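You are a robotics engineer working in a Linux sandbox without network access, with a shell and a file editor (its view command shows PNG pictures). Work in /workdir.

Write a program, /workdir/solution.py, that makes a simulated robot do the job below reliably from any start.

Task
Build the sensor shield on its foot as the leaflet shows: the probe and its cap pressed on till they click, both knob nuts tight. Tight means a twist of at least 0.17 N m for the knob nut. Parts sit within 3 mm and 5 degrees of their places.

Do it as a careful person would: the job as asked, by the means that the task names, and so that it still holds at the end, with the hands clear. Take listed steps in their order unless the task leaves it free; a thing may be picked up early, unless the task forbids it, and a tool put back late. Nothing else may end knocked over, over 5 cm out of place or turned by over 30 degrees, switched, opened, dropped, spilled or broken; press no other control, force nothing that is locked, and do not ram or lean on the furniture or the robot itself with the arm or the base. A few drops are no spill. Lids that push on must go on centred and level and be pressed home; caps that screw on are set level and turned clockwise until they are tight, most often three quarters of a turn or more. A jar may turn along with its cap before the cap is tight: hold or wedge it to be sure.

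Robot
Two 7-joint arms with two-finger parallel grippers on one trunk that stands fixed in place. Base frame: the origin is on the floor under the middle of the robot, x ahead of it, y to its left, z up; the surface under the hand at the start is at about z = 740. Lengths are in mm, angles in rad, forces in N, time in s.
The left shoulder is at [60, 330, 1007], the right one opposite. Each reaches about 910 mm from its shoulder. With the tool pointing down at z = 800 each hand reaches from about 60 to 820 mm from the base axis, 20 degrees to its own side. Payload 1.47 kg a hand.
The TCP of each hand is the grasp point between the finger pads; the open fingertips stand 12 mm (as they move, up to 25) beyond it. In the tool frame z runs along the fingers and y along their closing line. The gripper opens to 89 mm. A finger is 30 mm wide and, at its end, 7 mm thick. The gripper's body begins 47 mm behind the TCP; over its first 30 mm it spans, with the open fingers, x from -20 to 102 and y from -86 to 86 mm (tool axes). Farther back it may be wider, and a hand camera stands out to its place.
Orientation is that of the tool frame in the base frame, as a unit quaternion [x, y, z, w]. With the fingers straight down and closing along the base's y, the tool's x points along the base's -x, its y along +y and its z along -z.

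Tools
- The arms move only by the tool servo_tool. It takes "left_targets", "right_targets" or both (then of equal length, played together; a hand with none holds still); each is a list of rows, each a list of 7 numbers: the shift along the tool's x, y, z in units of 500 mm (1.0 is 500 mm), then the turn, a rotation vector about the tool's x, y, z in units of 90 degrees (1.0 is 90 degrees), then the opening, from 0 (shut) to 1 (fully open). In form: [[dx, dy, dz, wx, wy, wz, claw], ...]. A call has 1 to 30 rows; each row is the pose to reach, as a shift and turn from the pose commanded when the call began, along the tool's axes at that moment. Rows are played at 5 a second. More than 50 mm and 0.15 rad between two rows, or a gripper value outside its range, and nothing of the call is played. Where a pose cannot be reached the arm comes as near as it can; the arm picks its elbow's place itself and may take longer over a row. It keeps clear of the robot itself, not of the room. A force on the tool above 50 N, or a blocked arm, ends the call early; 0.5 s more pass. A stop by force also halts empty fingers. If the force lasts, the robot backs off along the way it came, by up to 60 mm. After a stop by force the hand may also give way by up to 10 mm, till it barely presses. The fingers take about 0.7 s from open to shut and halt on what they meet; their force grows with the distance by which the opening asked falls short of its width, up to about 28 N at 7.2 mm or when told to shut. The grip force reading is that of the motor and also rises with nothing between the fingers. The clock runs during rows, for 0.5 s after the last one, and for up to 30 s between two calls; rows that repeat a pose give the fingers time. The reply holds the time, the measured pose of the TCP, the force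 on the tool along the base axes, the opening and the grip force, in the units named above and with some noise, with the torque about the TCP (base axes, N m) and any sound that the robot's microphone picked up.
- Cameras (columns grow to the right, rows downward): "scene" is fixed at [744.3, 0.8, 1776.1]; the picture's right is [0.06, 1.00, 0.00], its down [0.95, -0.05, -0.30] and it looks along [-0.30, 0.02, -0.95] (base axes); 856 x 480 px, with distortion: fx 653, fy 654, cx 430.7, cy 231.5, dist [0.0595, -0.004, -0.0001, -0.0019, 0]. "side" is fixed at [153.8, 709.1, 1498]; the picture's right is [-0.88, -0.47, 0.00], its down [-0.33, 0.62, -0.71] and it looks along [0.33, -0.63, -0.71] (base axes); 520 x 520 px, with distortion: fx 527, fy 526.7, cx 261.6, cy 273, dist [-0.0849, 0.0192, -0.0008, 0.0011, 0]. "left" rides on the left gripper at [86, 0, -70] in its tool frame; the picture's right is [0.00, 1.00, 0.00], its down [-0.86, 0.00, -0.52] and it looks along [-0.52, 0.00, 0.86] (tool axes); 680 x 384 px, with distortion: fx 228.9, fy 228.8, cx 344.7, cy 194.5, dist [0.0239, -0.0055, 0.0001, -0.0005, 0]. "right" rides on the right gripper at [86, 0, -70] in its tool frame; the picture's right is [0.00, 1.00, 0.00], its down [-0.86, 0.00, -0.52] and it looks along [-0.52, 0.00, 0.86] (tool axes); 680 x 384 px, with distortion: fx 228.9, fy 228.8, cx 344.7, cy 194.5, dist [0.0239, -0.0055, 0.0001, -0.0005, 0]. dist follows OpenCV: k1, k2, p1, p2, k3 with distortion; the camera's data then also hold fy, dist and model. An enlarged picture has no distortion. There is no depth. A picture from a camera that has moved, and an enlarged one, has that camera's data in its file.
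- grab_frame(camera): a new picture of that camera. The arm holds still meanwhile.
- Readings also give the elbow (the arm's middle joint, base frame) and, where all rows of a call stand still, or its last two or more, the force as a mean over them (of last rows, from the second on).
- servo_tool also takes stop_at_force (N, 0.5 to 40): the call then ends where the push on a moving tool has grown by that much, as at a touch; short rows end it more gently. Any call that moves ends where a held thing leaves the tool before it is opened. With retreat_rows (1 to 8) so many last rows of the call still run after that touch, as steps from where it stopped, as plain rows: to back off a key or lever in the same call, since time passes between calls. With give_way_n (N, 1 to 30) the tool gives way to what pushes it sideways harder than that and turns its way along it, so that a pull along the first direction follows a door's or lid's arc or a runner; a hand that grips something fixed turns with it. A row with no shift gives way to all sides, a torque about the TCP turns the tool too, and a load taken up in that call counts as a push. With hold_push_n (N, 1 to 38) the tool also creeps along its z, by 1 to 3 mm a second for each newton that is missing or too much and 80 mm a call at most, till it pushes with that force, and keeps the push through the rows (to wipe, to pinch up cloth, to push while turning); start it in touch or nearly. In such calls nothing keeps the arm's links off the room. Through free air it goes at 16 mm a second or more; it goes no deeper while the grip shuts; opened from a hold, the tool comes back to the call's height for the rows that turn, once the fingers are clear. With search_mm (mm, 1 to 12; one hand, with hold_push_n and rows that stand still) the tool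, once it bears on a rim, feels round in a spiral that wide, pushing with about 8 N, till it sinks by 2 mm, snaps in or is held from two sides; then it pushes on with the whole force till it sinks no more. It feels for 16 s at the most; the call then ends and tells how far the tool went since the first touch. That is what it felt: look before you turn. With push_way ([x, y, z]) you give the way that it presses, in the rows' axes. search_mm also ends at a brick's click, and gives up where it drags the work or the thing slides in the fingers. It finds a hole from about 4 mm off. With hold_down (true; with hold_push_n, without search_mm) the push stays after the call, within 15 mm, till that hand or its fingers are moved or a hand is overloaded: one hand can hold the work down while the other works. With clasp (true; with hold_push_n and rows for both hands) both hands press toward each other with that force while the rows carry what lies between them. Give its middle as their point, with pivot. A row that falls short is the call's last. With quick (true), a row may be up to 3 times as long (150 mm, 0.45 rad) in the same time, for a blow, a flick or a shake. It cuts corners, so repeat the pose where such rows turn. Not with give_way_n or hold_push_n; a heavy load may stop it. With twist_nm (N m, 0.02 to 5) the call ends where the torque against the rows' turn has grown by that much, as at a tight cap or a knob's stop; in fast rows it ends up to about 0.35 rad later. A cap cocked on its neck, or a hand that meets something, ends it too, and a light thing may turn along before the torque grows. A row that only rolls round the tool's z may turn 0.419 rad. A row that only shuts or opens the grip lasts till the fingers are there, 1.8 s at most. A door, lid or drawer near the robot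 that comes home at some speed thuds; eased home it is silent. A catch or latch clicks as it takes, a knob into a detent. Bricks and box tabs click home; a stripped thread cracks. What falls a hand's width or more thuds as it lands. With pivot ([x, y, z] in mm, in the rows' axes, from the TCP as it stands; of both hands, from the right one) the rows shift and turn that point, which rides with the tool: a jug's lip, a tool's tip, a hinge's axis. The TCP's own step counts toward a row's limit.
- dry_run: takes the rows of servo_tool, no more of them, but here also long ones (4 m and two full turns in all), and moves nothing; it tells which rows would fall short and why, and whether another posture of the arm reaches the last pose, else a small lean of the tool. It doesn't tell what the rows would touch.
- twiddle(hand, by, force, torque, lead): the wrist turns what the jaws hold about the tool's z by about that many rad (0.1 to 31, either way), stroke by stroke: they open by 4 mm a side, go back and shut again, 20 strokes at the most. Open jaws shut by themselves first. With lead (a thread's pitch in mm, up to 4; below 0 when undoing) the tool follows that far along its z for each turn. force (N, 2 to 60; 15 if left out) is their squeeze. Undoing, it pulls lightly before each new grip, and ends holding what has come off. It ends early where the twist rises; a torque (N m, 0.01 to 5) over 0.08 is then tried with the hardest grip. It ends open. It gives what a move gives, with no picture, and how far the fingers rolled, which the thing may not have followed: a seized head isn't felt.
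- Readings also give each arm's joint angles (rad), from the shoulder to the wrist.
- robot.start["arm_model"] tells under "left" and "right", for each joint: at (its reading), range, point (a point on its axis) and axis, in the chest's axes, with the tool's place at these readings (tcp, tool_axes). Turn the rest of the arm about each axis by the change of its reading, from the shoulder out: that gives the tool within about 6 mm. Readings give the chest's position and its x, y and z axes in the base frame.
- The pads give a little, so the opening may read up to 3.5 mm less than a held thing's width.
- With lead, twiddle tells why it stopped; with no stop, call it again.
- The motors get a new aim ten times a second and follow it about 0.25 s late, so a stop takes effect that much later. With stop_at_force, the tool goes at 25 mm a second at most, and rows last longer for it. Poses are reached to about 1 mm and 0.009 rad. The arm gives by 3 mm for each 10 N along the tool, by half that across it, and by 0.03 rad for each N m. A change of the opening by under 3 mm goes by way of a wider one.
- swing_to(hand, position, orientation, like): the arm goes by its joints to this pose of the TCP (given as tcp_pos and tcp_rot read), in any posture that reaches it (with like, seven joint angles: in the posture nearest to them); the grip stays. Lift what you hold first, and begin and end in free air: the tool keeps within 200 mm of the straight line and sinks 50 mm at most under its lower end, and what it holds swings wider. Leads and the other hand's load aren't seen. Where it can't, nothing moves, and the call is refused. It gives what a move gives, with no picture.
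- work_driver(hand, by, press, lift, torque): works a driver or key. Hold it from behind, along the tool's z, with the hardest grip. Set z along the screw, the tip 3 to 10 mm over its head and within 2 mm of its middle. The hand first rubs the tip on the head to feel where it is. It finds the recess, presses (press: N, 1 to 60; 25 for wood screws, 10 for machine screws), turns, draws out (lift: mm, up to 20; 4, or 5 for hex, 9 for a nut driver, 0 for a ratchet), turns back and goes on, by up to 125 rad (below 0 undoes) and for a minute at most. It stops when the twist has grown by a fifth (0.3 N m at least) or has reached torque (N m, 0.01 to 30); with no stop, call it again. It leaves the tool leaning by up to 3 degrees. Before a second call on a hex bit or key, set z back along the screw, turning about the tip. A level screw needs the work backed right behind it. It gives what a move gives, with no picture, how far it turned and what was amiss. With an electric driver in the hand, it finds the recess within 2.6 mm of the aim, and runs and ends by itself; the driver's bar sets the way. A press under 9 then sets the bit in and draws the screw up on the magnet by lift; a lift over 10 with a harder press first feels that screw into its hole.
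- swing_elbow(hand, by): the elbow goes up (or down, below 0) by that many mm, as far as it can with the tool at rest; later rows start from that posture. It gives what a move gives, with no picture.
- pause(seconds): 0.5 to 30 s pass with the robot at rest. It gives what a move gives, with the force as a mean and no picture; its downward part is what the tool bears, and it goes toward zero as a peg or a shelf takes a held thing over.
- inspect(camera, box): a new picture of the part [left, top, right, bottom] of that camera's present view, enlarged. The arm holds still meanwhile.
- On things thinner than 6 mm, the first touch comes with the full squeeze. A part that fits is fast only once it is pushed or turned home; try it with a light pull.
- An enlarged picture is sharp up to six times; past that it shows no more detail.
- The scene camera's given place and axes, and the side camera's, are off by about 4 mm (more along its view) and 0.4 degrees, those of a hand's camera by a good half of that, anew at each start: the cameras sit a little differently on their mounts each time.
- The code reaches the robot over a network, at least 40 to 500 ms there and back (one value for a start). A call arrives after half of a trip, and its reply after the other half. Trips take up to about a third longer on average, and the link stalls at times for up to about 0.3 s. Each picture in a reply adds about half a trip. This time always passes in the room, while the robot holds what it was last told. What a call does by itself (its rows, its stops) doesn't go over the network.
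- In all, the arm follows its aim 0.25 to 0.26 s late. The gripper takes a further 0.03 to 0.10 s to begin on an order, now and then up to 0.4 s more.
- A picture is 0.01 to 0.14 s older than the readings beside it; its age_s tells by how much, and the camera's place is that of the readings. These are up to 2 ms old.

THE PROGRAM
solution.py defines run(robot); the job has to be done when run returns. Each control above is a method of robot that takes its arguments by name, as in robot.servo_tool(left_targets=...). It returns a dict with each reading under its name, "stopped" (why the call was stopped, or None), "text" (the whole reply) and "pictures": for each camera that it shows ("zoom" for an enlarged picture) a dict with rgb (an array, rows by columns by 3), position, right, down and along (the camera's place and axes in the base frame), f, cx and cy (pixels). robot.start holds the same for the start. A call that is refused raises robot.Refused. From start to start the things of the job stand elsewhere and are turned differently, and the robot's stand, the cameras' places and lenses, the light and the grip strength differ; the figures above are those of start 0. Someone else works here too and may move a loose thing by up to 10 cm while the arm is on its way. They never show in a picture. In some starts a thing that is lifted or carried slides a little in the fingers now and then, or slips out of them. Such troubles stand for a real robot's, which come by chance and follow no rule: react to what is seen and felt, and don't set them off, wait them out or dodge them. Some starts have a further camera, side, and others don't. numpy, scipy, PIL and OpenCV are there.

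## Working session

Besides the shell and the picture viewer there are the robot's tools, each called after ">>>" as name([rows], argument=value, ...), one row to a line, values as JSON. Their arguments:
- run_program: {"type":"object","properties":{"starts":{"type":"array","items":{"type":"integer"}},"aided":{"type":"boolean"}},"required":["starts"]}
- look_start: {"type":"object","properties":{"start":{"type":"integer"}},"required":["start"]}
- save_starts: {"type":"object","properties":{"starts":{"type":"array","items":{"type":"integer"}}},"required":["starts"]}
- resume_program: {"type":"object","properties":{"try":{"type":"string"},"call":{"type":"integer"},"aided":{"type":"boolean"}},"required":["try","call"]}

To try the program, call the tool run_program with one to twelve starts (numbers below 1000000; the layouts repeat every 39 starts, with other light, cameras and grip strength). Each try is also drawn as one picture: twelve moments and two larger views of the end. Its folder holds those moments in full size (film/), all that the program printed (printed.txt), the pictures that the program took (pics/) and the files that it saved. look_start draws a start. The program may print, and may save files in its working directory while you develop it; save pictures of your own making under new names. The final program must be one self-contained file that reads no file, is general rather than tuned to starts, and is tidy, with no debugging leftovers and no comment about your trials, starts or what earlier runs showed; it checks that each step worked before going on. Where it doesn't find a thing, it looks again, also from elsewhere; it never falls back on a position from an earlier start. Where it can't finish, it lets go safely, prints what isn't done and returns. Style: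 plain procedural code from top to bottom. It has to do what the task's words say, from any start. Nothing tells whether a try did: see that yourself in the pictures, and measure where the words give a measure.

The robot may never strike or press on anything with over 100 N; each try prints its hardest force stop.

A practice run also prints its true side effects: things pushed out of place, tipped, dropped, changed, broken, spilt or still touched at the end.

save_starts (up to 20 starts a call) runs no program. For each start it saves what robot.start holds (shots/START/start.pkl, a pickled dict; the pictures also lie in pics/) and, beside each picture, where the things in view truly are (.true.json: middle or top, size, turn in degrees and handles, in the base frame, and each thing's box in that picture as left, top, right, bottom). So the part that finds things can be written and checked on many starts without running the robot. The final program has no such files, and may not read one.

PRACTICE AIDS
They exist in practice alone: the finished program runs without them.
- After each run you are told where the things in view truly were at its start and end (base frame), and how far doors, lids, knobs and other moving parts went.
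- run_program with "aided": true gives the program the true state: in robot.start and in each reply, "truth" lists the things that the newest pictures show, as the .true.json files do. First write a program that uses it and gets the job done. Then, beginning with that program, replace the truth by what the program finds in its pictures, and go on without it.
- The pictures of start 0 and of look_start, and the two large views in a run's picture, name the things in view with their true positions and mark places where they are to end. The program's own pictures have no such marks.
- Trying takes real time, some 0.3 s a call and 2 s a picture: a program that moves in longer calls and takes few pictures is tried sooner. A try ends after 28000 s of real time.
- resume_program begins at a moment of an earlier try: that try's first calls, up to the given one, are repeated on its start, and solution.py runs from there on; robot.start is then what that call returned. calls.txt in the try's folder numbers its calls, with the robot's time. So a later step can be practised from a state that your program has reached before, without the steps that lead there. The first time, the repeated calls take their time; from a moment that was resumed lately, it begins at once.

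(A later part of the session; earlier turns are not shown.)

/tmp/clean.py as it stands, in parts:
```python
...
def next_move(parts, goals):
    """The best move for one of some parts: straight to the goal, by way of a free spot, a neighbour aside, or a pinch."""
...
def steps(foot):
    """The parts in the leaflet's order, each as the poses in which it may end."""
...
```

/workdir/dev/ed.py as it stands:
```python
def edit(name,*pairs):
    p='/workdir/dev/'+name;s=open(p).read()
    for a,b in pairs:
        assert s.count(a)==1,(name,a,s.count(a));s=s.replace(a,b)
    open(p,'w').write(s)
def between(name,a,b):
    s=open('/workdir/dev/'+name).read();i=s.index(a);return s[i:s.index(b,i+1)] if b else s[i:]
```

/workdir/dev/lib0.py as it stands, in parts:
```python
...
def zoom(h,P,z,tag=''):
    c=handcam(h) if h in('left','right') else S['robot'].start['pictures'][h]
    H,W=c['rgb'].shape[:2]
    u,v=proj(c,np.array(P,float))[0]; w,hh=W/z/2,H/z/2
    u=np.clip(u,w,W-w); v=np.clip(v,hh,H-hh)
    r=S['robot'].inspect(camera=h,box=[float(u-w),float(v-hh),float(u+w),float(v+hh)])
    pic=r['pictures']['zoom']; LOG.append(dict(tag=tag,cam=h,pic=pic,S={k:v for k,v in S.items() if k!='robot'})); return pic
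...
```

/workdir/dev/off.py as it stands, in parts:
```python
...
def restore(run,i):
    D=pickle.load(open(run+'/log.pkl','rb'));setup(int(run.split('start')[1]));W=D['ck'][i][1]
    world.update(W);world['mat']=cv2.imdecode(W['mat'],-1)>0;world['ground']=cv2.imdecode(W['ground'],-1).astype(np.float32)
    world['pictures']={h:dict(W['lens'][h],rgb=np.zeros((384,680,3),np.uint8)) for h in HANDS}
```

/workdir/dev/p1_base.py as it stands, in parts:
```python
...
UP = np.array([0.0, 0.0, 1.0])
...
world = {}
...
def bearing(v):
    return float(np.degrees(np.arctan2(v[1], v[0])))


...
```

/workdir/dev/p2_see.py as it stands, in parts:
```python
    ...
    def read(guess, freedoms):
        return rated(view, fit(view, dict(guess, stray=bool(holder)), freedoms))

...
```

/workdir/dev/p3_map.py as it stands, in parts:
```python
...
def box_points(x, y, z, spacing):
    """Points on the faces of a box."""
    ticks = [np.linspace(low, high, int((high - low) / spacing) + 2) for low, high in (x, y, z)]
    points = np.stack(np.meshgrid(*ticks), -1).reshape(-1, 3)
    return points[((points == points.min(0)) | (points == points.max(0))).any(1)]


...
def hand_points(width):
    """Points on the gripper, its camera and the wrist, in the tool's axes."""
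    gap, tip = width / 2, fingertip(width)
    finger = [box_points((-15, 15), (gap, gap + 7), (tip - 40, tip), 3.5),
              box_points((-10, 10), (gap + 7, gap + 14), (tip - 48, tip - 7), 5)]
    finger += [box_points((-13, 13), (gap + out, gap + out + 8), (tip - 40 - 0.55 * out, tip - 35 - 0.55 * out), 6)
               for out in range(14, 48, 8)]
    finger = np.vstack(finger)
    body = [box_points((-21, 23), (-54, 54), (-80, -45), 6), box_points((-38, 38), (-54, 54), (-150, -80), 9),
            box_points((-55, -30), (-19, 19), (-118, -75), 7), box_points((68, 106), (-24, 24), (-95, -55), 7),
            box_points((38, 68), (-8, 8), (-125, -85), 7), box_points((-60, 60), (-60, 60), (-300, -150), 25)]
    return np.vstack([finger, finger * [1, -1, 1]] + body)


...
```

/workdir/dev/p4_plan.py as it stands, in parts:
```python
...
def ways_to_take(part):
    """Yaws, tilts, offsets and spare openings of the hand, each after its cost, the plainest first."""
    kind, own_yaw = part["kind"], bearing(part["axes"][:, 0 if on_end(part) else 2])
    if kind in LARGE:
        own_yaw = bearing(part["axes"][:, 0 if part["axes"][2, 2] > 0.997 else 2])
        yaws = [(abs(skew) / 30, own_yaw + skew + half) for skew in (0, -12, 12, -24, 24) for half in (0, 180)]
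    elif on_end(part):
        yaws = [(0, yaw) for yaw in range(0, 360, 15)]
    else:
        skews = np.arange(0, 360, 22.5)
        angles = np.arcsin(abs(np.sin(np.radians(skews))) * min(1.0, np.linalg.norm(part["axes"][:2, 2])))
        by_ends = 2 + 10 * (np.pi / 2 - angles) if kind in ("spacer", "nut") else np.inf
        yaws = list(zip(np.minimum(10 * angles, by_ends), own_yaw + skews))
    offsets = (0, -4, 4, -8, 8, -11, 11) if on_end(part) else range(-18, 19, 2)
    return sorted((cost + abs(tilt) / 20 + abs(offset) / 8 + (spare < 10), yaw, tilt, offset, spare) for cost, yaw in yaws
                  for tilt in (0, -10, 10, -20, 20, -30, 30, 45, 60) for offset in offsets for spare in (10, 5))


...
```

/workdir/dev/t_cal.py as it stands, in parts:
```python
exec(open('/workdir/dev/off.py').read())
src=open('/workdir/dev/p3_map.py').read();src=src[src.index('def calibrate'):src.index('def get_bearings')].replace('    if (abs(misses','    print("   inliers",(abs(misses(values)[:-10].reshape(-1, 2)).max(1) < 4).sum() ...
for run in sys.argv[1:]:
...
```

```bash
cd /workdir; for s in 121 125 119; do echo "== $s"; grep -E "turn_nut|come_over|twiddle|^screw_on|^peck.*" runs/028_start$s/o.txt | tail -22 | grep -v "^peck" | cut -c1-250; done; echo; sed -n 18,28p runs/028_start120/o.txt | cut -c1-250; for s in 115 116 117 118 119 120 121 122 123 124 125 126; do grep -E "^line_up.*(probe|cap).*press" runs/028_start$s/o.txt | sed -E "s/line_up t[0-9]+ c[0-9]+ v[0-9]+/$s/" | cut -c1-140; done
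```

```text
== 121
   > twiddle<run_down<screw_on [1169.2, 562] [531.  157.6 896.1] F [-0.5, 0.6, 0.2] T [0.01, -0.01, 0.0] w 32.8 the twist at the wrist rose to the torque asked for {'fingers rolled': 0.314, 'strokes': 2}
screw_on t1169 c562 v112 off [ 0.9  1.5 -0.7] F [-0.5, 0.6, 0.2] w 32.8
   > twiddle<run_down<screw_on [1276.2, 586] [529.5  83.2 893.5] F [0.2, 0.4, 0.0] T [-0.01, 0.01, 0.02] w 35.3  {'fingers rolled': 21.118, 'strokes': 8}
   > twiddle<run_down<screw_on [1351.0, 587] [529.4  82.5 890.5] F [0.0, 0.3, -0.7] T [0.0, 0.03, 0.02] w 33.6 the twist at the wrist rose to the torque asked for {'fingers rolled': 16.773, 'strokes': 8}
screw_on t1351 c587 v117 off [-0.  -0.2  0.3] F [0.0, 0.3, -0.7] w 33.6
come_over t1360 c593 v119 right -1
   > turn_nut<tighten<with_retries [1371.4, 596] [532.3  83.3 886. ] F [-1.7, -1.8, 12.4] T [0.04, 0.03, 0.19] w 21.6  {}
come_over t1382 c604 v120 right -1
   > turn_nut<tighten<with_retries [1389.2, 607] [531.1  85.  886.5] F [0.2, 0.9, -0.3] T [-0.07, 0.0, -0.08] w 21.4 row 15: the torque grew by the amount asked {}
   > turn_nut<tighten<with_retries [1392.0, 608] [531.8  85.  886. ] F [-3.9, -4.3, 10.8] T [-0.11, 0.17, 0.03] w 21.7  {}
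come_over t1400 c614 v121 right -2
   > turn_nut<tighten<with_retries [1412.3, 617] [531.8 157.9 885.7] F [0.9, -2.0, 10.8] T [-0.04, 0.13, 0.02] w 22.9  {}
come_over t1424 c625 v122 right -2
   > turn_nut<tighten<with_retries [1430.1, 628] [531.6 158.7 888.9] F [0.3, 0.3, 0.1] T [0.0, 0.12, 0.01] w 21.3 row 11: the torque grew by the amount asked {}
   > turn_nut<tighten<with_retries [1433.1, 629] [532.2 159.6 887.2] F [-3.1, -1.9, 10.1] T [-0.11, 0.1, 0.13] w 22.3  {}
come_over t1445 c638 v123 right -1
   > turn_nut<tighten<with_retries [1451.8, 641] [530.7  85.4 884.9] F [-0.4, 1.1, 0.9] T [-0.03, 0.11, -0.1] w 21.9 row 16: the torque grew by the amount asked {}
   > turn_nut<tighten<with_retries [1454.7, 642] [531.2  85.7 884.8] F [-4.5, -4.7, 13.6] T [-0.15, 0.14, 0.19] w 21.7  {}
come_over t1463 c648 v124 right -2
   > turn_nut<tighten<with_retries [1469.4, 651] [532.3 158.5 887.9] F [0.1, -0.6, 0.1] T [0.02, 0.07, 0.03] w 21.2 row 12: the torque grew by the amount asked {}
   > turn_nut<tighten<with_retries [1472.4, 652] [532.9 159.6 885.7] F [-2.1, -1.0, 8.1] T [-0.07, 0.14, 0.04] w 22.4  {}
== 125
   > twiddle<run_down<screw_on [1276.9, 758] [530.7 106.6 892.2] F [0.3, 0.0, -0.9] T [-0.02, 0.0, -0.02] w 32.9 the twist at the wrist rose to the torque asked for {'fingers rolled': 1.117, 'strokes': 3}
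screw_on t1277 c758 v130 off [0.9 1.  0.4] F [0.3, 0.0, -0.9] w 32.9
   > twiddle<run_down<screw_on [1371.0, 782] [529.4  31.8 894.8] F [0.9, -0.4, -0.3] T [0.03, 0.04, 0.0] w 35.3  {'fingers rolled': 18.85, 'strokes': 7}
   > twiddle<run_down<screw_on [1445.0, 783] [529.5  32.6 892.2] F [-0.1, -0.2, -0.9] T [-0.01, -0.01, 0.01] w 35.7 the twist at the wrist rose to the torque asked for {'fingers rolled': 18.535, 'strokes': 8}
screw_on t1445 c783 v135 off [-0.2 -1.9 -0.1] F [-0.1, -0.2, -0.9] w 35.7
come_over t1451 c790 v137 right -1
   > turn_nut<tighten<with_retries [1459.3, 793] [533.3  33.2 884.9] F [0.3, -1.5, 12.7] T [0.01, 0.15, 0.09] w 20.9  {}
come_over t1468 c800 v138 right -1
   > turn_nut<tighten<with_retries [1473.9, 803] [531.8  36.2 886.2] F [0.9, 0.5, -0.1] T [-0.08, -0.04, 0.07] w 21.6 row 15: the torque grew by the amount asked {}
   > turn_nut<tighten<with_retries [1476.5, 804] [532.9  36.2 885.1] F [-2.0, -3.6, 10.5] T [-0.1, 0.16, 0.04] w 21.9  {}
come_over t1487 c814 v139 right -2
   > turn_nut<tighten<with_retries [1495.6, 817] [532.6 108.  884.9] F [-0.6, 0.1, 11.1] T [-0.04, 0.13, 0.03] w 21.6  {}
come_over t1508 c829 v140 right -2
   > turn_nut<tighten<with_retries [1514.4, 832] [531.5 109.  887.3] F [0.1, -0.6, 0.0] T [0.07, 0.06, -0.18] w 21.2 row 16: the torque grew by the amount asked {}
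   > turn_nut<tighten<with_retries [1517.0, 833] [532.2 108.9 886.9] F [-4.0, -5.1, 10.7] T [-0.09, 0.14, 0.17] w 21.6  {}
come_over t1529 c845 v141 right -1
   > turn_nut<tighten<with_retries [1538.1, 848] [532.2  33.7 884.3] F [-0.3, 0.4, 0.8] T [0.01, 0.05, -0.22] w 21.2 row 24: the torque grew by the amount asked {}
   > turn_nut<tighten<with_retries [1540.7, 849] [532.5  33.4 884.3] F [-4.5, -3.2, 12.0] T [-0.11, 0.09, 0.07] w 21.2  {}
come_over t1550 c857 v142 right -2
   > turn_nut<tighten<with_retries [1557.0, 860] [531.8 108.3 883.7] F [-0.2, 0.0, 0.3] T [0.02, 0.01, 0.04] w 20.9 row 19: the torque grew by the amount asked {}
   > turn_nut<tighten<with_retries [1559.6, 861] [532.3 108.1 883.5] F [-4.1, -3.8, 11.1] T [-0.17, 0.28, 0.03] w 20.9  {}
== 119
   > twiddle<run_down<screw_on [945.1, 595] [579.6  56.9 895.8] F [-0.1, 0.5, -0.2] T [0.01, -0.01, -0.01] w 34.1  {'fingers rolled': 21.118, 'strokes': 7}
   > twiddle<run_down<screw_on [1018.9, 596] [579.8  57.4 892.6] F [-0.3, 0.4, 0.1] T [-0.04, 0.0, -0.01] w 34.1 the twist at the wrist rose to the torque asked for {'fingers rolled': 16.214, 'strokes': 8}
screw_on t1019 c596 v113 off [1.2 1.3 1.2] F [-0.3, 0.4, 0.1] w 34.1
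   > twiddle<run_down<screw_on [1209.8, 651] [579.2 -16.7 895.8] F [0.1, 0.6, -0.3] T [0.04, -0.01, 0.0] w 34.8  {'fingers rolled': 19.024, 'strokes': 7}
   > twiddle<run_down<screw_on [1277.4, 652] [578.9 -17.  891.7] F [0.4, -0.4, -0.3] T [-0.01, 0.02, 0.01] w 34.8  {'fingers rolled': 18.85, 'strokes': 7}
   > twiddle<run_down<screw_on [1296.1, 653] [579.  -16.9 891.8] F [-0.3, 0.1, -0.4] T [0.0, 0.0, 0.01] w 32.9 the twist at the wrist rose to the torque asked for {'fingers rolled': 0.017, 'strokes': 2}
screw_on t1296 c653 v123 off [ 0.9 -0.4  0.2] F [-0.3, 0.1, -0.4] w 32.9
come_over t1311 c667 v125 right -1
   > turn_nut<tighten<with_retries [1319.7, 670] [577.7 -17.7 890.7] F [0.2, -2.0, 0.1] T [-0.02, 0.0, -0.14] w 21.8 row 17: the torque grew by the amount asked {}
   > turn_nut<tighten<with_retries [1322.4, 671] [577.8 -17.7 890.6] F [-4.6, -4.4, 12.7] T [-0.03, 0.17, 0.22] w 21.8  {}
come_over t1332 c680 v126 right -2
   > turn_nut<tighten<with_retries [1343.0, 683] [580.5  57.6 888.5] F [0.9, -0.2, 0.0] T [-0.06, -0.03, -0.13] w 21.1 row 23: the torque grew by the amount asked {}
   > turn_nut<tighten<with_retries [1345.7, 684] [580.8  57.6 888.4] F [-4.3, -3.8, 10.9] T [-0.14, 0.12, 0.28] w 21.5  {}
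come_over t1355 c691 v127 right -1
   > turn_nut<tighten<with_retries [1362.4, 694] [579.1 -15.5 885.5] F [-0.7, -0.6, 1.8] T [-0.05, 0.02, -0.04] w 21.2 row 21: the torque grew by the amount asked {}
   > turn_nut<tighten<with_retries [1365.0, 695] [579.4 -15.7 885.4] F [-6.2, -3.2, 13.4] T [-0.13, 0.26, 0.01] w 21.2  {}
come_over t1375 c704 v128 right -2
   > turn_nut<tighten<with_retries [1380.6, 707] [579.7  57.7 889. ] F [-1.7, 0.6, 0.6] T [0.01, 0.09, -0.16] w 21.1 row 13: the torque grew by the amount asked {}
   > turn_nut<tighten<with_retries [1383.5, 708] [580.1  58.5 888.6] F [-4.9, -1.8, 12.2] T [-0.08, 0.07, 0.32] w 21.4  {}

   > lower<feel_down<press_on [185.3, 72] [528.3 120.6 822. ] F [-0.8, 1.3, 1.0] T [-0.05, -0.05, 0.01] w 15.8 row 4: FORCE {}
   > feel_down<press_on<put [191.3, 73] [525.8 122.7 811.1] F [0.1, 0.1, 0.7] T [0.04, 0.01, -0.01] w 15.8 row 5: it sank and bears again, or is held from two sides {'went': [-2.9, 2.5, -10.7]}
yielding t193 c74 v21 -1.2 F [-0.2, -0.2, 2.8] T [-0.03, 0.03, 0.02] [526.  122.6 811. ]
yielding t195 c75 v21 -1.2 F [-0.3, 0.9, 4.1] T [0.01, 0.03, -0.05] [526.1 122.6 811. ]
yielding t196 c76 v21 -1.2 F [-1.7, 0.9, 9.3] T [0.1, 0.08, 0.0] [526.3 122.4 810.9]
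feel_down t196 c76 v21 False h 7.5 F [-1.7, 0.9, 9.3]
shift_foot t205 c79 v22  [-0.1  -1.31] -1.21 -> [529.65 120.52] 88.8
seen_in_hand t210 c83 v23  d [-0.  -0.  -0.1] rot [ 0. -0.  0.] score 0.38 offset [-0.27  1.29  1.21]
   > take_aim<press_on<put [212.4, 84] [529.4 118.6 822.2] F [0.2, 2.5, 0.8] T [-0.12, -0.03, -0.02] w 15.8 row 1: FORCE {}
   > settle<settle<take_aim [213.8, 85] [529.7 118.2 822.1] F [-0.6, 1.8, 0.8] T [-0.13, -0.02, 0.0] w 15.8 row 1: FORCE {}
settle 0.35 [-9. -1. -1.] [1.0,-0.1,8.8] [1.3,-0.5,8.7]
115 left probe [533.   13.6 774.5] 0.46 take yaw 15 tilt 0 bite 62 -> press  yaw 60 tilt 0 cost 1.3
115 left cap [549.6  95.6 765. ] 0.57 take yaw 15 tilt 0 bite 67 -> press  yaw 45 tilt 0 cost 1.2
116 right probe [337.7  28.4 763.5] 0.38 take yaw 0 tilt 0 bite 57 -> press  yaw -60 tilt 0 cost 1.5
116 right cap [660.9  67.4 765. ] 0.53 take yaw -30 tilt -10 bite 70 -> press  yaw -60 tilt -10 cost 1.7
117 right probe [439.6  89.6 774.5] 0.49 take yaw -45 tilt 0 bite 62 -> press  yaw -60 tilt 0 cost 1.2
117 right cap [331.9 217.7 754. ] 0.50 take yaw -90 tilt 0 bite 62 -> press  yaw -135 tilt 0 cost 1.3
118 left probe [678.7  80.5 774.5] 0.48 take yaw 30 tilt 0 bite 62 -> press  yaw 60 tilt 0 cost 1.3
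118 left probe [450.5  50.6 774.5] 0.49 take yaw 60 tilt 0 bite 62 -> press  yaw 105 tilt 0 cost 1.3
118 left cap [676.1 140.3 765. ] 0.59 take yaw 60 tilt 0 bite 77 -> press  yaw 45 tilt 0 cost 1.1
119 right probe [390.4 272.  763.5] 0.33 take yaw 0 tilt 0 bite 57 -> press  yaw -60 tilt 0 cost 1.4
119 right cap [373.7   3.7 754. ] 0.45 take yaw 0 tilt 0 bite 77 -> press  yaw -60 tilt 0 cost 1.2
120 left probe [331.9 341.9 763.5] 0.47 take yaw 30 tilt 0 bite 57 -> press  yaw 60 tilt 0 cost 1.5
120 left probe [401.1  50.2 774.5] 0.50 take yaw 60 tilt 0 bite 62 -> press  yaw 105 tilt 0 cost 1.3
120 left cap [325.9  89.6 754. ] 0.51 take yaw 0 tilt 0 bite 77 -> press  yaw 45 tilt 0 cost 1.1
121 right probeL60 [405.7  58.1 759. ] 0.42 take yaw -120 tilt -10 bite 53 -> press  yaw -165 tilt 80 cost 5.2
121 right cap [324.9 153.4 754. ] 0.46 take yaw 0 tilt 0 bite 77 -> press  yaw -60 tilt 0 cost 1.1
122 right probe [445.4   6.7 774.5] 0.48 take yaw -45 tilt 0 bite 62 -> press  yaw -75 tilt 0 cost 1.3
122 right cap [485.9  -2.1 765. ] 0.59 take yaw -90 tilt 0 bite 77 -> press  yaw -120 tilt 0 cost 1.1
123 left probe [441.9 301.9 774.5] 0.50 take yaw 60 tilt 0 bite 62 -> press  yaw 60 tilt 0 cost 1.3
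123 left cap [281.   36.5 754. ] 0.54 take yaw 90 tilt 0 bite 62 -> press  yaw 105 tilt 0 cost 1.3
124 right probe [ 327.3 -108.6  763.5] 0.40 take yaw 0 tilt 0 bite 62 -> press  yaw -75 tilt 0 cost 1.6
124 right cap [393.6 230.7 765. ] 0.50 take yaw -105 tilt 0 bite 67 -> press  yaw -135 tilt 0 cost 1.2
125 right probe [481.4 -61.  774.5] 0.47 take yaw -45 tilt 0 bite 62 -> press  yaw -60 tilt 0 cost 1.3
125 right cap [ 378.2 -141.8  765. ] 0.53 take yaw -45 tilt 0 bite 77 -> press  yaw -105 tilt 0 cost 1.3
126 right probe [331.2 194.7 763.5] 0.36 take yaw 0 tilt 0 bite 62 -> press  yaw -60 tilt 0 cost 1.3
126 right cap [337.  -75.1 754. ] 0.53 take yaw -105 tilt 0 bite 62 -> press  yaw -135 tilt 0 cost 1.4
```

```bash
cd /workdir; cat > dev/t25.py <<'EOF'
import re,sys,glob
for d in sorted(glob.glob(f'runs/{sys.argv[1]}_start*')):
    out=[]
    for l in open(d+'/o.txt'):
        if l.startswith('come_over'): out.append('| '+l.split()[-2][0]+l.split()[-1])
        m=re.search(r'turn_nut.*?\] \[(.*?)\] F \[(.*?)\] T \[(.*?)\] w ([\d.]+) (row (\d+))?',l)
        if m: out.append(f"{'r'+m[6] if m[6] else ''}({float(m[1].split()[2])-884:.1f} w{m[4]} {m[3].split(',')[2].strip()})")
    print(d[-3:],' '.join(out))
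EOF
python dev/t25.py 028; python dev/t25.py 026; python dev/t25.py 025; grep -E "^pick_up" runs/028_start1{15,20,21,25}/o.txt | awk '{print $1,$6}' | sed 's/runs.028_start//; s/.o.txt:pick_up//' | awk '{a[$1]=a[$1]" "$2} END{for(k in a)print k,a[k]}'
```

```text
115 | l-1 r25(4.4 w21.2 -0.13) (4.3 w21.7 0.36) | l-2 r23(4.7 w20.8 -0.16) (4.5 w20.8 0.32) | l-1 r16(4.1 w21.2 -0.17) (3.9 w21.9 0.42) | l-2 r13(5.5 w21.2 -0.19) (5.3 w21.9 0.27)
116 | r-1 r21(4.8 w21.1 -0.13) (4.6 w21.8 0.22) | r-2 r24(3.3 w21.2 -0.1) (3.0 w21.6 0.2) | r-1 r12(6.0 w21.3 -0.12) (4.8 w22.1 0.19) | r-2 r15(4.3 w21.1 -0.13) (3.2 w22.4 0.2)
117 | r-1 r22(6.3 w21.0 -0.15) (6.1 w21.9 0.21) | r-2 r22(2.6 w21.2 -0.04) (2.5 w21.2 0.27) | r-1 r13(6.8 w21.3 -0.12) (6.5 w21.7 0.3) | r-2 r13(4.2 w21.2 -0.16) (3.8 w21.6 0.33)
118 | r-1 r21(5.8 w21.4 -0.05) (5.6 w21.4 0.29) | l-2 (2.3 w21.1 0.13) | l-2 r15(4.1 w21.1 -0.16) (4.1 w21.1 0.26) | l-1 r11(6.9 w21.1 -0.19) (6.5 w22.2 0.25) | l-2 r19(3.3 w21.6 -0.07) (3.1 w21.8 0.34)
119 | r-1 r17(6.7 w21.8 -0.14) (6.6 w21.8 0.22) | r-2 r23(4.5 w21.1 -0.13) (4.4 w21.5 0.28) | r-1 r21(1.5 w21.2 -0.04) (1.4 w21.2 0.01) | r-2 r13(5.0 w21.1 -0.16) (4.6 w21.4 0.32)
120 | r-1 r23(5.4 w21.2 -0.08) (5.3 w21.2 0.25) | r-2 r16(7.4 w21.5 -0.03) (7.6 w21.5 0.3) | r-1 r15(5.1 w21.1 -0.26) (5.0 w21.5 0.4) | r-2 r19(2.5 w21.3 -0.18) (2.3 w21.9 0.35)
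121 | r-1 (2.0 w21.6 0.19) | r-1 r15(2.5 w21.4 -0.08) (2.0 w21.7 0.03) | r-2 (1.7 w22.9 0.02) | r-2 r11(4.9 w21.3 0.01) (3.2 w22.3 0.13) | r-1 r16(0.9 w21.9 -0.1) (0.8 w21.7 0.19) | r-2 r12(3.9 w21.2 0.03) (1.7 w22.4 0.04)
122 | l-1 r19(6.6 w20.9 -0.09) (6.5 w20.9 0.3) | l-2 r25(2.7 w21.0 -0.13) (2.6 w21.0 0.31) | l-1 r10(7.9 w21.5 -0.07) (7.8 w21.6 0.29) | l-2 r17(4.3 w20.9 -0.14) (4.2 w21.6 0.45)
123 | l-1 r23(6.3 w21.2 -0.12) (6.2 w21.2 0.31) | l-2 r20(7.1 w21.8 -0.04) (7.3 w21.8 0.38) | l-1 r14(5.8 w21.3 -0.14) (5.7 w21.3 0.35) | l-2 r9(6.6 w21.0 -0.18) (6.5 w21.5 0.39)
124 | r-1 r22(4.0 w21.2 -0.14) (3.8 w21.7 0.23) | l-2 r23(7.1 w21.1 -0.07) (7.0 w21.5 0.3) | l-1 r12(4.1 w21.4 -0.13) (4.0 w21.6 0.41) | l-2 r13(4.0 w21.0 -0.15) (3.9 w21.4 0.34)
125 | r-1 (0.9 w20.9 0.09) | r-1 r15(2.2 w21.6 0.07) (1.1 w21.9 0.04) | r-2 (0.9 w21.6 0.03) | r-2 r16(3.3 w21.2 -0.18) (2.9 w21.6 0.17) | r-1 r24(0.3 w21.2 -0.22) (0.3 w21.2 0.07) | r-2 r19(-0.3 w20.9 0.04) (-0.5 w20.9 0.03)
126 | r-1 r20(5.6 w20.9 0.01) (5.5 w21.8 0.3) | r-2 r18(6.0 w21.4 -0.12) (6.1 w21.4 0.28) | r-1 r11(6.3 w21.4 -0.17) (5.9 w21.4 0.38) | r-2 r9(7.2 w21.0 -0.22) (6.8 w21.9 0.36)
113 
t39 | r-1 r19(6.9 w21.7 -0.07) (6.8 w21.7 0.31) | r-2 r20(5.5 w22.7 -0.08) (4.8 w22.7 0.16) | r-1 r10(7.0 w21.1 -0.07) (6.8 w21.6 0.36) | r-2 r10(6.5 w22.8 -0.1) (5.5 w22.8 0.07)
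t41 
t42 
t43 | r-1 r18(6.9 w21.1 -0.1) (6.8 w21.1 0.28) | r-2 (3.9 w20.8 0.13) | r-2 r15(5.3 w21.1 -0.18) (5.1 w21.1 0.27) | r-1 r9(8.8 w21.2 -0.16) (8.5 w21.7 0.3) | r-2 r18(4.3 w21.1 -0.2) (4.2 w21.9 0.32)
t44 | l-1 r20(5.6 w21.6 -0.13) (5.5 w21.6 0.28) | l-2 r25(3.2 w20.9 -0.01) (3.1 w20.9 0.33) | l-1 r11(6.8 w21.3 -0.09) (6.7 w21.8 0.41) | l-2 r17(4.2 w21.0 -0.19) (4.1 w21.6 0.43)
t45 | r-1 r17(6.5 w21.1 -0.08) (6.4 w21.6 0.27) | r-2 (2.7 w21.1 0.2) | r-2 r15(4.5 w21.1 -0.17) (4.6 w21.6 0.31) | r-1 r9(7.9 w21.4 0.09) (6.5 w22.7 0.19) | r-2 r18(3.3 w21.3 -0.21) (3.1 w21.5 0.35)
t46 | r-1 r23(4.6 w21.3 -0.14) (4.4 w21.4 0.34) | l-2 r20(6.5 w21.8 -0.13) (6.4 w21.8 0.29) | l-1 r15(4.3 w21.3 -0.15) (4.0 w21.6 0.28) | l-2 r11(6.2 w21.3 0.03) (5.0 w22.4 0.21)
t50 | r-1 r19(6.4 w22.2 0.02) (5.6 w22.7 0.16) | r-2 r25(4.4 w21.0 -0.04) (4.3 w21.0 0.29) | r-1 r18(4.9 w21.2 -0.16) (4.8 w21.2 0.25) | r-2 r16(5.6 w21.0 -0.12) (5.5 w21.6 0.29)
t53 | l-1 r22(5.7 w21.1 -0.17) (5.6 w21.1 0.29) | l-2 r19(5.7 w22.9 -0.01) (4.7 w22.9 0.18) | l-1 r13(6.2 w21.2 -0.22) (6.1 w21.5 0.33) | l-2 r17(4.3 w21.2 -0.14) (4.2 w21.2 0.32)
t60 | r-1 r19(5.2 w21.3 -0.15) (5.1 w21.6 0.37) | r-2 r17(8.2 w21.3 -0.17) (7.9 w21.8 0.25) | r-1 r10(6.3 w21.4 -0.07) (5.8 w21.8 0.25) | r-2 r21(1.7 w21.4 -0.03) (0.9 w21.9 0.08)
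t76 
t52 | l-1 r25(3.6 w21.0 -0.17) (3.5 w21.0 0.26) | l-2 r19(7.2 w21.8 0.01) (7.1 w21.8 0.34) | l-1 r16(4.4 w21.2 -0.19) (4.3 w21.2 0.34) | l-2 r9(6.2 w21.1 -0.16) (6.1 w21.7 0.46)
t54 | r-1 r21(3.2 w21.2 -0.1) (3.0 w21.3 0.25) | r-2 r21(5.4 w21.3 0.02) (5.1 w21.6 0.29) | r-1 r12(5.4 w21.1 -0.18) (4.5 w22.0 0.18) | r-2 r11(5.1 w21.2 -0.19) (4.7 w22.1 0.25)
t58 | r-1 r21(6.4 w21.5 -0.15) (6.3 w21.7 0.28) | r-2 (3.1 w21.3 0.14) | r-2 r15(4.9 w21.1 -0.2) (4.8 w21.1 0.3) | r-1 r13(7.3 w21.2 -0.18) (7.0 w21.5 0.36) | r-2 r18(3.2 w21.1 -0.17) (3.2 w21.8 0.29)
t59 | r-1 r17(7.7 w21.9 -0.07) (7.5 w21.9 0.36) | r-2 r20(6.4 w21.4 -0.13) (6.3 w21.7 0.28) | r-1 r9(6.8 w21.4 0.06) (6.4 w22.3 0.31) | r-2 r11(7.5 w21.0 -0.14) (7.3 w21.8 0.31)
t61 | r-1 r21(7.0 w21.9 0.04) (6.9 w21.9 0.39) | r-2 r25(5.6 w21.4 -0.14) (5.4 w21.4 0.22) | r-1 r12(5.5 w21.3 -0.19) (5.3 w21.6 0.34) | r-2 r16(3.2 w21.2 -0.2) (3.0 w21.5 0.38)
t62 | r-1 r22(5.8 w21.0 -0.12) (5.6 w21.5 0.22) | r-2 r23(6.8 w20.9 -0.17) (6.5 w21.5 0.18) | r-1 r14(4.4 w21.2 -0.21) (4.3 w21.6 0.35) | r-2 r13(5.1 w21.2 -0.15) (4.9 w21.5 0.32)
t63 | r-1 r22(4.3 w21.2 -0.16) (4.3 w21.2 0.3) | r-2 r19(8.1 w21.2 -0.08) (7.8 w21.5 0.22) | r-1 r13(6.6 w21.2 -0.16) (6.4 w21.4 0.37) | r-2 r10(7.9 w21.2 -0.13) (7.9 w21.1 0.32)
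t64 | l-1 r17(7.3 w21.1 -0.12) (7.3 w21.1 0.24) | l-2 r24(5.7 w21.0 -0.23) (5.6 w21.0 0.32) | l-1 r9(6.3 w21.7 -0.02) (6.2 w21.7 0.42) | l-2 r15(5.4 w21.2 -0.14) (5.3 w21.2 0.28)
t72 | r-1 r17(6.1 w21.1 -0.14) (6.1 w21.8 0.26) | r-2 (3.8 w21.3 0.21) | r-2 r15(4.9 w21.2 -0.22) (4.8 w21.6 0.23) | r-1 r9(7.0 w21.8 -0.08) (6.3 w22.1 0.24) | r-2 r18(3.7 w21.2 0.0) (3.5 w21.4 0.39)
t73 | r-1 r22(5.1 w21.3 -0.16) (5.0 w21.3 0.28) | r-2 r21(6.2 w21.2 -0.18) (6.0 w21.6 0.33) | r-1 r13(5.3 w21.1 -0.13) (5.2 w21.7 0.36) | r-2 r12(6.6 w21.0 -0.2) (6.9 w21.4 0.28)
t74 
t75 | r-1 r25(3.5 w21.0 -0.14) (3.1 w21.7 0.14) | l-2 r23(5.1 w21.4 -0.11) (5.0 w21.4 0.15) | l-1 r15(3.1 w21.3 -0.1) (2.3 w22.4 0.23) | l-2 r19(3.2 w21.3 -0.25) (3.1 w21.3 0.31)
115  15.9 18.5 12.8 13.8 50.2 13.0 14.0 49.9 14.0 13.0 50.1 13.5 14.0 49.9 13.8 13.6 15.4 21.2 21.6 21.2 21.5
120  15.8 16.1 18.4 13.0 13.8 49.9 14.0 12.7 50.0 13.5 12.9 50.0 13.3 13.9 49.9 14.1 13.9 15.9 22.8 22.8
121  15.5 15.6 18.7 13.9 14.1 50.0 13.7 13.0 49.8 14.2 13.8 50.0 12.8 13.8 49.9 13.6 13.7 15.9 21.3 23.1
125  16.2 18.7 13.1 14.0 50.1 12.9 13.9 13.6 50.3 13.5 13.9 50.1 14.0 14.0 49.7 13.2 13.6 16.1 22.5 23.2
```

```bash
cd /workdir; python - <<'EOF'
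import cv2,numpy as np,glob
ims=[]
for s in (121,125,115):
    fs=sorted(glob.glob(f'runs/028_start{s}/pics/*zoom.png'))
    ims.append(np.hstack([cv2.resize(cv2.imread(f),(422,238),interpolation=cv2.INTER_AREA) for f in (fs[-6],fs[-5],fs[-1])]))
cv2.imwrite('m.png',np.vstack(ims))
EOF
grep -n -B6 -A6 -E "did not get|stopped on its way" runs/028_start117/o.txt runs/028_start126/o.txt | cut -d/ -f2- | cut -c1-300 | head -40
```

```text
(no output)
```

View /workdir/m.png

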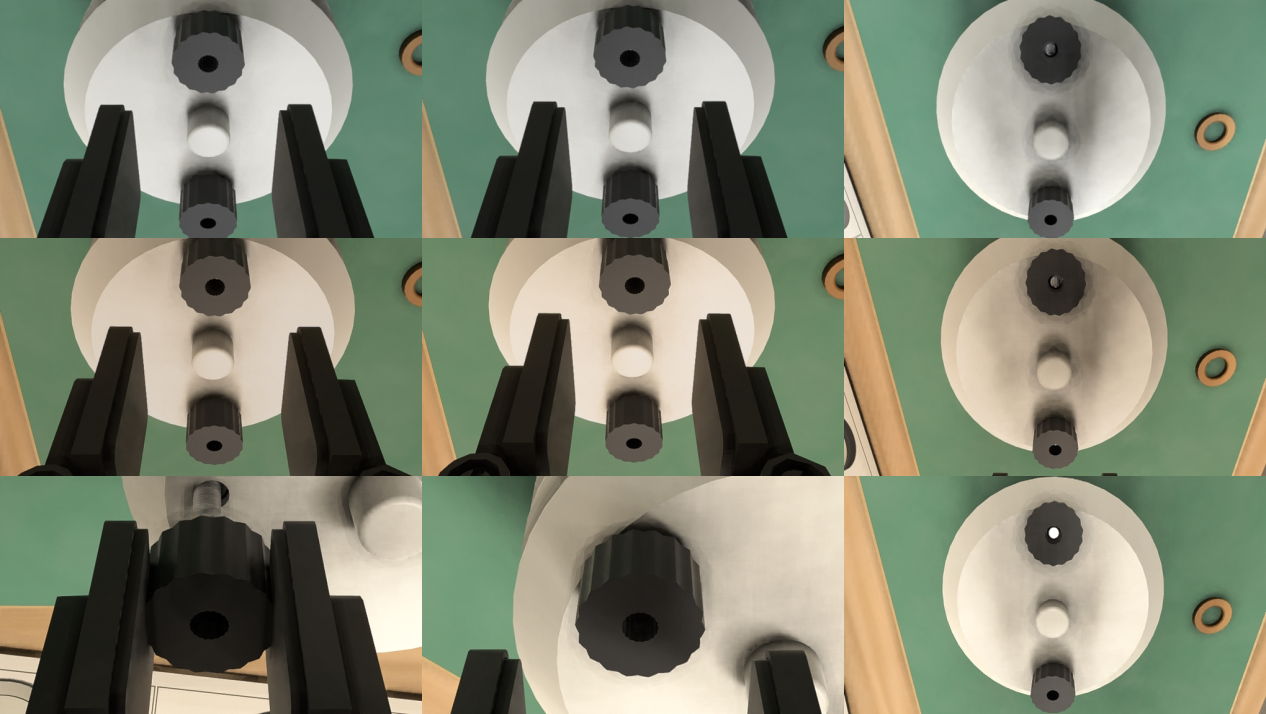

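```bash
cd /workdir; cat > dev/t26.py <<'EOF'
import re,sys,glob,numpy as np
rows=[]
for d in sorted(glob.glob('runs/02[05678]_start*')):
    L=open(d+'/o.txt').read().split('\n');cur=None
    for i,l in enumerate(L):
        m=re.match(r'line_up.* (left|right) probe .*-> press +yaw (-?\d+) tilt (-?\d+)',l)
        if m and m[3] in('0','-0'):
            blk=[]
            for k in L[i+1:]:
                if k.startswith(('line_up','do_step')): break
                blk.append(k)
            t='\n'.join(blk);h=re.search(r'pick_up.*held \[ *(\S+) +(\S+)',t);f=re.search(r'shift_foot.* (\S+)$',t,re.M)
            if not h or not f or 'DROP' in t: continue
            a=np.radians(float(f[1])-float(m[2]));x=abs(37*np.cos(a))+float(h[1]);y=-37*np.sin(a)*np.sign(np.cos(a))
            z=re.findall(r'> (?:lower|travel|take_aim)\S+ \[.*?\] \[.*? (\S+?) *\] F',t)
            rows.append((round(x,1),round(y,1),d[5:],m[1],m[2],'snap' in t,z[:3]))
for r in sorted(rows)[:34]: print(*r)
EOF
python dev/t26.py; for s in 117 126; do grep -n -E "^   > |swing |TROUBLE|route" runs/028_start$s/o.txt | grep -B4 -A1 -E "TROUBLE" | cut -c1-330 | head -14; done
```

```text
30.0 -18.5 028_start120 left 60 False ['822.3', '822.2', '822.2']
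30.1 -18.5 028_start118 left 60 False ['822.5', '784.7']
30.3 18.5 028_start116 right -60 True ['822.9', '822.6', '819.9']
30.9 18.6 028_start125 right -60 True ['811.7', '810.4']
31.2 18.4 026_start41 right -60 True ['811.3', '811.2', '811.']
31.2 18.5 020_start38 right -60 True ['809.8', '809.8', '809.8']
31.3 18.4 020_start8 right -60 True ['821.6', '809.7']
31.4 -18.4 027_start43 left 60 True ['810.2', '810.2', '810.2']
31.4 18.6 028_start117 right -60 True ['822.5', '822.7', '822.6']
31.5 -18.6 026_start76 left 60 True []
31.7 -18.6 026_start45 left 60 True ['822.4', '822.8', '822.8']
31.7 -18.6 028_start123 left 60 True ['810.3']
31.7 -18.5 026_start60 right -120 True ['811.', '811.1', '811.1']
31.7 -18.4 020_start28 left 60 True ['810.3', '810.5']
31.7 18.5 028_start126 right -60 True ['809.6', '809.3', '808.8']
31.7 18.6 025_start62 right -60 True ['811.9', '811.8', '811.3']
31.8 18.6 025_start72 right -60 True ['810.5', '810.3', '810.3']
31.9 -18.6 028_start115 left 60 True ['822.5', '809.8', '809.8']
31.9 18.5 026_start50 right -60 True []
31.9 18.6 025_start59 right -60 True []
32.1 -19.2 027_start45 left 60 True ['810.1', '810.', '810.1']
32.1 18.4 025_start52 right -60 True []
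32.3 18.6 028_start119 right -60 True ['822.1', '810.9', '810.8']
32.5 18.4 020_start9 right -60 True ['822.4', '809.1']
34.5 9.6 026_start39 right -75 True ['810.6', '810.2', '810.1']
34.8 9.6 025_start74 right -75 True ['809.6', '809.1']
34.9 -9.5 020_start12 right -105 True ['809.4', '809.5', '809.3']
34.9 9.6 028_start122 right -75 True ['810.']
34.9 9.7 020_start26 right -75 True ['815.5', '815.4', '813.9']
34.9 11.0 028_start120 left 105 True ['809.9']
35.2 9.5 025_start75 right -75 True ['809.7', '809.9', '809.7']
35.2 9.6 025_start54 right -75 True ['810.3', '810.2', '810.1']
35.2 9.6 026_start44 right -75 True ['810.3', '810.3', '809.4']
35.3 9.5 025_start64 right -75 True ['810.4', '810.2', '810.2']
```

```bash
cd /workdir; python - <<'EOF'
exec(open('/workdir/dev/ed.py').read())
edit('p3_map.py',("""    body = [box_points((-21, 23), (-54, 54), (-80, -45), 6), box_points((-38, 38), (-54, 54), (-150, -80), 9),
""","""    body = [box_points((-21, 23), (-54, 54), (-80, -45), 6), box_points((23, 28), (-26, 26), (-80, -45), 5),
            box_points((-38, 38), (-54, 54), (-150, -80), 9), box_points((-55, -30), (-19, 19), (-118, -75), 7),
"""),
("""            box_points((-55, -30), (-19, 19), (-118, -75), 7), box_points((68, 106), (-24, 24), (-95, -55), 7),
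            box_points((38, 68), (-8, 8), (-125, -85), 7), box_points((-60, 60), (-60, 60), (-300, -150), 25)]
""","""            box_points((68, 106), (-24, 24), (-95, -55), 7), box_points((38, 68), (-8, 8), (-125, -85), 7),
            box_points((-60, 60), (-60, 60), (-300, -150), 25)]
"""))
EOF
cat > dev/t27.py <<'EOF'
exec(open('/workdir/dev/off.py').read())
def _att(a): return f"yaw {bearing(np.cross(a[:,1],UP)):.0f} tilt {np.degrees(np.arctan2(a[2,0],-a[2,2])):.0f}"
for s in sys.argv[1].split(','):
    for ck in map(int,sys.argv[2].split(',')):
        restore('runs/028_start'+s,ck);name,goals=steps(world['built'][0])[ck];t=time.time()
        m=next_move([p for p in world['parts'] if p['kind']==goals[0]['kind']],goals)
        print(s,name,m['hand'],_att(m['axes']),'held',m['held']['base'].round(1),m['goal']['how'],_att(m['put axes']),round(m['total'],1),'%.1fs'%(time.time()-t))
EOF
python dev/t27.py 118,120,116,124 0,1,4,7; grep -n -E "^   (> |swing|!!)" runs/028_start117/o.txt | grep -v -E "lower|twiddle|turn_nut|feel_down" | cut -c1-400; echo; grep -n -E "^   (> |swing|!!)" runs/028_start126/o.txt | grep -v -E "lower|twiddle|turn_nut|feel_down" | cut -c1-400
```

```text
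118 the probe right yaw -105 tilt 10 held [-12.1   0.   36.8] press yaw -105 tilt 10 2.7 1.5s
118 the cap left yaw 75 tilt 0 held [ 0.   0.  34.1] press yaw 45 tilt 0 1.1 0.3s
118 ring 1 left yaw 90 tilt 0 held [ 0.   0.  38.5] thread yaw 90 tilt 0 2.6 0.4s
118 ring 2 left yaw 90 tilt 0 held [ 0.   0.  38.5] thread yaw 90 tilt 0 3.3 0.9s
120 the probe right yaw -45 tilt 10 held [-12.3   0.   37.8] press yaw -75 tilt 10 2.7 1.7s
120 the cap left yaw 0 tilt 0 held [ 0.   0.  34.1] press yaw 45 tilt 0 1.4 0.4s
120 ring 1 left yaw 80 tilt 0 held [ 0.   0.  38.5] thread yaw 88 tilt 0 2.5 0.3s
120 ring 2 left yaw 2 tilt 0 held [ 0.   0.  38.5] thread yaw 88 tilt 0 2.9 0.6s
116 the probe right yaw -30 tilt 0 held [ 4.   0.  37.1] press yaw -75 tilt 0 2.0 0.9s
116 the cap left yaw 15 tilt 0 held [ 0.   0.  34.1] press yaw 45 tilt 0 2.0 0.3s
116 ring 1 right yaw -90 tilt 0 held [ 0.   0.  38.5] thread yaw -90 tilt 0 2.5 0.7s
116 ring 2 left yaw 90 tilt 0 held [ 0.   0.  38.5] thread yaw 90 tilt 0 3.3 0.8s
124 the probe right yaw 0 tilt 0 held [ 4.   0.  36.1] press yaw -75 tilt 0 3.0 1.4s
124 the cap right yaw -90 tilt 0 held [ 0.   0.  36.1] press yaw -120 tilt 0 1.2 0.5s
124 ring 1 left yaw 90 tilt 0 held [ 0.   0.  38.5] thread yaw 90 tilt 0 3.3 0.9s
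124 ring 2 left yaw 90 tilt 0 held [ 0.   0.  38.5] thread yaw 89 tilt 0 2.6 0.3s
13:   > take_aim<press_on<put [139.8, 60] [528.7  74.  822.5] F [0.5, -1.1, 1.6] T [0.12, -0.01, 0.02] w 16.0 row 1: FORCE {}
14:   > settle<settle<take_aim [141.0, 61] [528.8  73.9 822.4] F [-1.6, -2.3, 1.5] T [0.13, -0.05, 0.02] w 16.0 row 1: FORCE {}
59:   > yielding<push_home<press_on [228.8, 125] [530.1  70.2 829.7] F [-0.6, -0.1, 9.5] T [-0.02, 0.08, 0.02] w 19.0  {'heard': 'snap'}
272:   > pick_up<do_step<with_retries [788.1, 561] [ 551.7 -339.3  770.4] F [0.6, -0.8, 1.1] T [0.01, -0.03, 0.04] w 24.1 row 1: FORCE {}
275:   > travel<put<do_step [795.7, 567] [400.    1.3 796.2] F [0.9, 0.3, 0.6] T [0.01, 0.0, -0.03] w 0.1 row 3: the held thing left the tool {'heard': 'thud'}
331:   > pick_up<do_step<with_retries [1118.2, 696] [ 387.3 -365.9  765.9] F [-0.9, -0.1, 2.7] T [-0.02, 0.06, -0.02] w 32.6 row 1: FORCE {}

43:   > yielding<push_home<press_on [221.1, 107] [529.3 -30.1 831.2] F [-1.9, -2.2, 11.3] T [-0.11, 0.09, 0.0] w 18.3  {'heard': 'snap'}
308:   > travel<look_at_rods<check_foot [990.3, 617] [ 579.  -201.1  930.9] F [-0.4, -0.4, 0.0] T [0.0, 0.02, -0.02] w 0.0 row 3: the held thing left the tool {}
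```

```bash
cd /workdir; python - <<'EOF'
exec(open('/workdir/dev/ed.py').read())
edit('p4_plan.py',("(0, -4, 4, -8, 8, -11, 11) if on_end","(0, 3, -4, -8, 8, -11, 11) if on_end"))
EOF
python dev/t27.py 115,117,118,119,120,122,123,116,124,125,126 0; python dev/t27.py 118,124,116 4,7; for s in 118 124 116; do grep -E "^line_up.* ring " runs/028_start$s/o.txt | head -2 | cut -c1-150; done
```

```text
115 the probe left yaw 30 tilt 0 held [ 3.   0.  36.1] press yaw 75 tilt 0 2.6 2.0s
117 the probe right yaw -60 tilt 0 held [ 3.   0.  36.1] press yaw -75 tilt 0 1.8 0.6s
118 the probe left yaw 105 tilt 0 held [ 3.   0.  36.1] press yaw 75 tilt 0 2.6 1.5s
119 the probe right yaw -30 tilt 0 held [ 3.   0.  37.1] press yaw -75 tilt 0 1.9 0.8s
120 the probe left yaw 45 tilt 0 held [ 3.   0.  37.1] press yaw 75 tilt 0 2.7 1.8s
122 the probe right yaw -45 tilt 0 held [ 3.   0.  36.1] press yaw -75 tilt 0 1.8 0.6s
123 the probe left yaw 75 tilt 0 held [ 3.   0.  36.1] press yaw 75 tilt 0 2.5 1.3s
116 the probe right yaw -30 tilt 0 held [ 3.   0.  37.1] press yaw -75 tilt 0 1.9 0.8s
124 the probe right yaw 0 tilt 0 held [ 3.   0.  36.1] press yaw -75 tilt 0 2.9 1.4s
125 the probe right yaw -60 tilt 0 held [ 3.   0.  36.1] press yaw -75 tilt 0 1.8 0.8s
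126 the probe right yaw -15 tilt 0 held [ 3.   0.  37.1] press yaw -75 tilt 0 1.8 1.0s
118 ring 1 left yaw 90 tilt 0 held [ 0.   0.  38.5] thread yaw 90 tilt 0 2.6 0.4s
118 ring 2 left yaw 90 tilt 0 held [ 0.   0.  38.5] thread yaw 90 tilt 0 3.3 1.0s
124 ring 1 left yaw 90 tilt 0 held [ 0.   0.  38.5] thread yaw 90 tilt 0 3.3 1.0s
124 ring 2 left yaw 90 tilt 0 held [ 0.   0.  38.5] thread yaw 89 tilt 0 2.6 0.3s
116 ring 1 right yaw -90 tilt 0 held [ 0.   0.  38.5] thread yaw -90 tilt 0 2.5 0.7s
116 ring 2 left yaw 90 tilt 0 held [ 0.   0.  38.5] thread yaw 90 tilt 0 3.3 0.8s
line_up t346 c194 v43 left ring [633.7 285.3 763. ] 0.51 take yaw 90 tilt 0 bite 30 -> thread  yaw 90 tilt 0 cost 2.5
line_up t483 c288 v60 left ring [484.1 285.2 763. ] 0.51 take yaw 90 tilt 0 bite 30 -> thread  yaw 90 tilt 0 cost 2.5
line_up t362 c201 v42 left ring [586.  336.1 763. ] 0.49 take yaw 90 tilt 0 bite 30 -> thread  yaw 90 tilt 0 cost 2.5
line_up t588 c381 v69 left ring [435.7 335.5 763. ] 0.47 take yaw 90 tilt 0 bite 30 -> thread  yaw 89 tilt 0 cost 2.5
line_up t312 c167 v38 right ring [434.3 235.  763. ] 0.52 take yaw -90 tilt 0 bite 30 -> thread  yaw -90 tilt 0 cost 2.5
line_up t433 c249 v53 left ring [584.3 235.5 763. ] 0.51 take yaw 90 tilt 0 bite 30 -> thread  yaw 90 tilt 0 cost 2.5
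```

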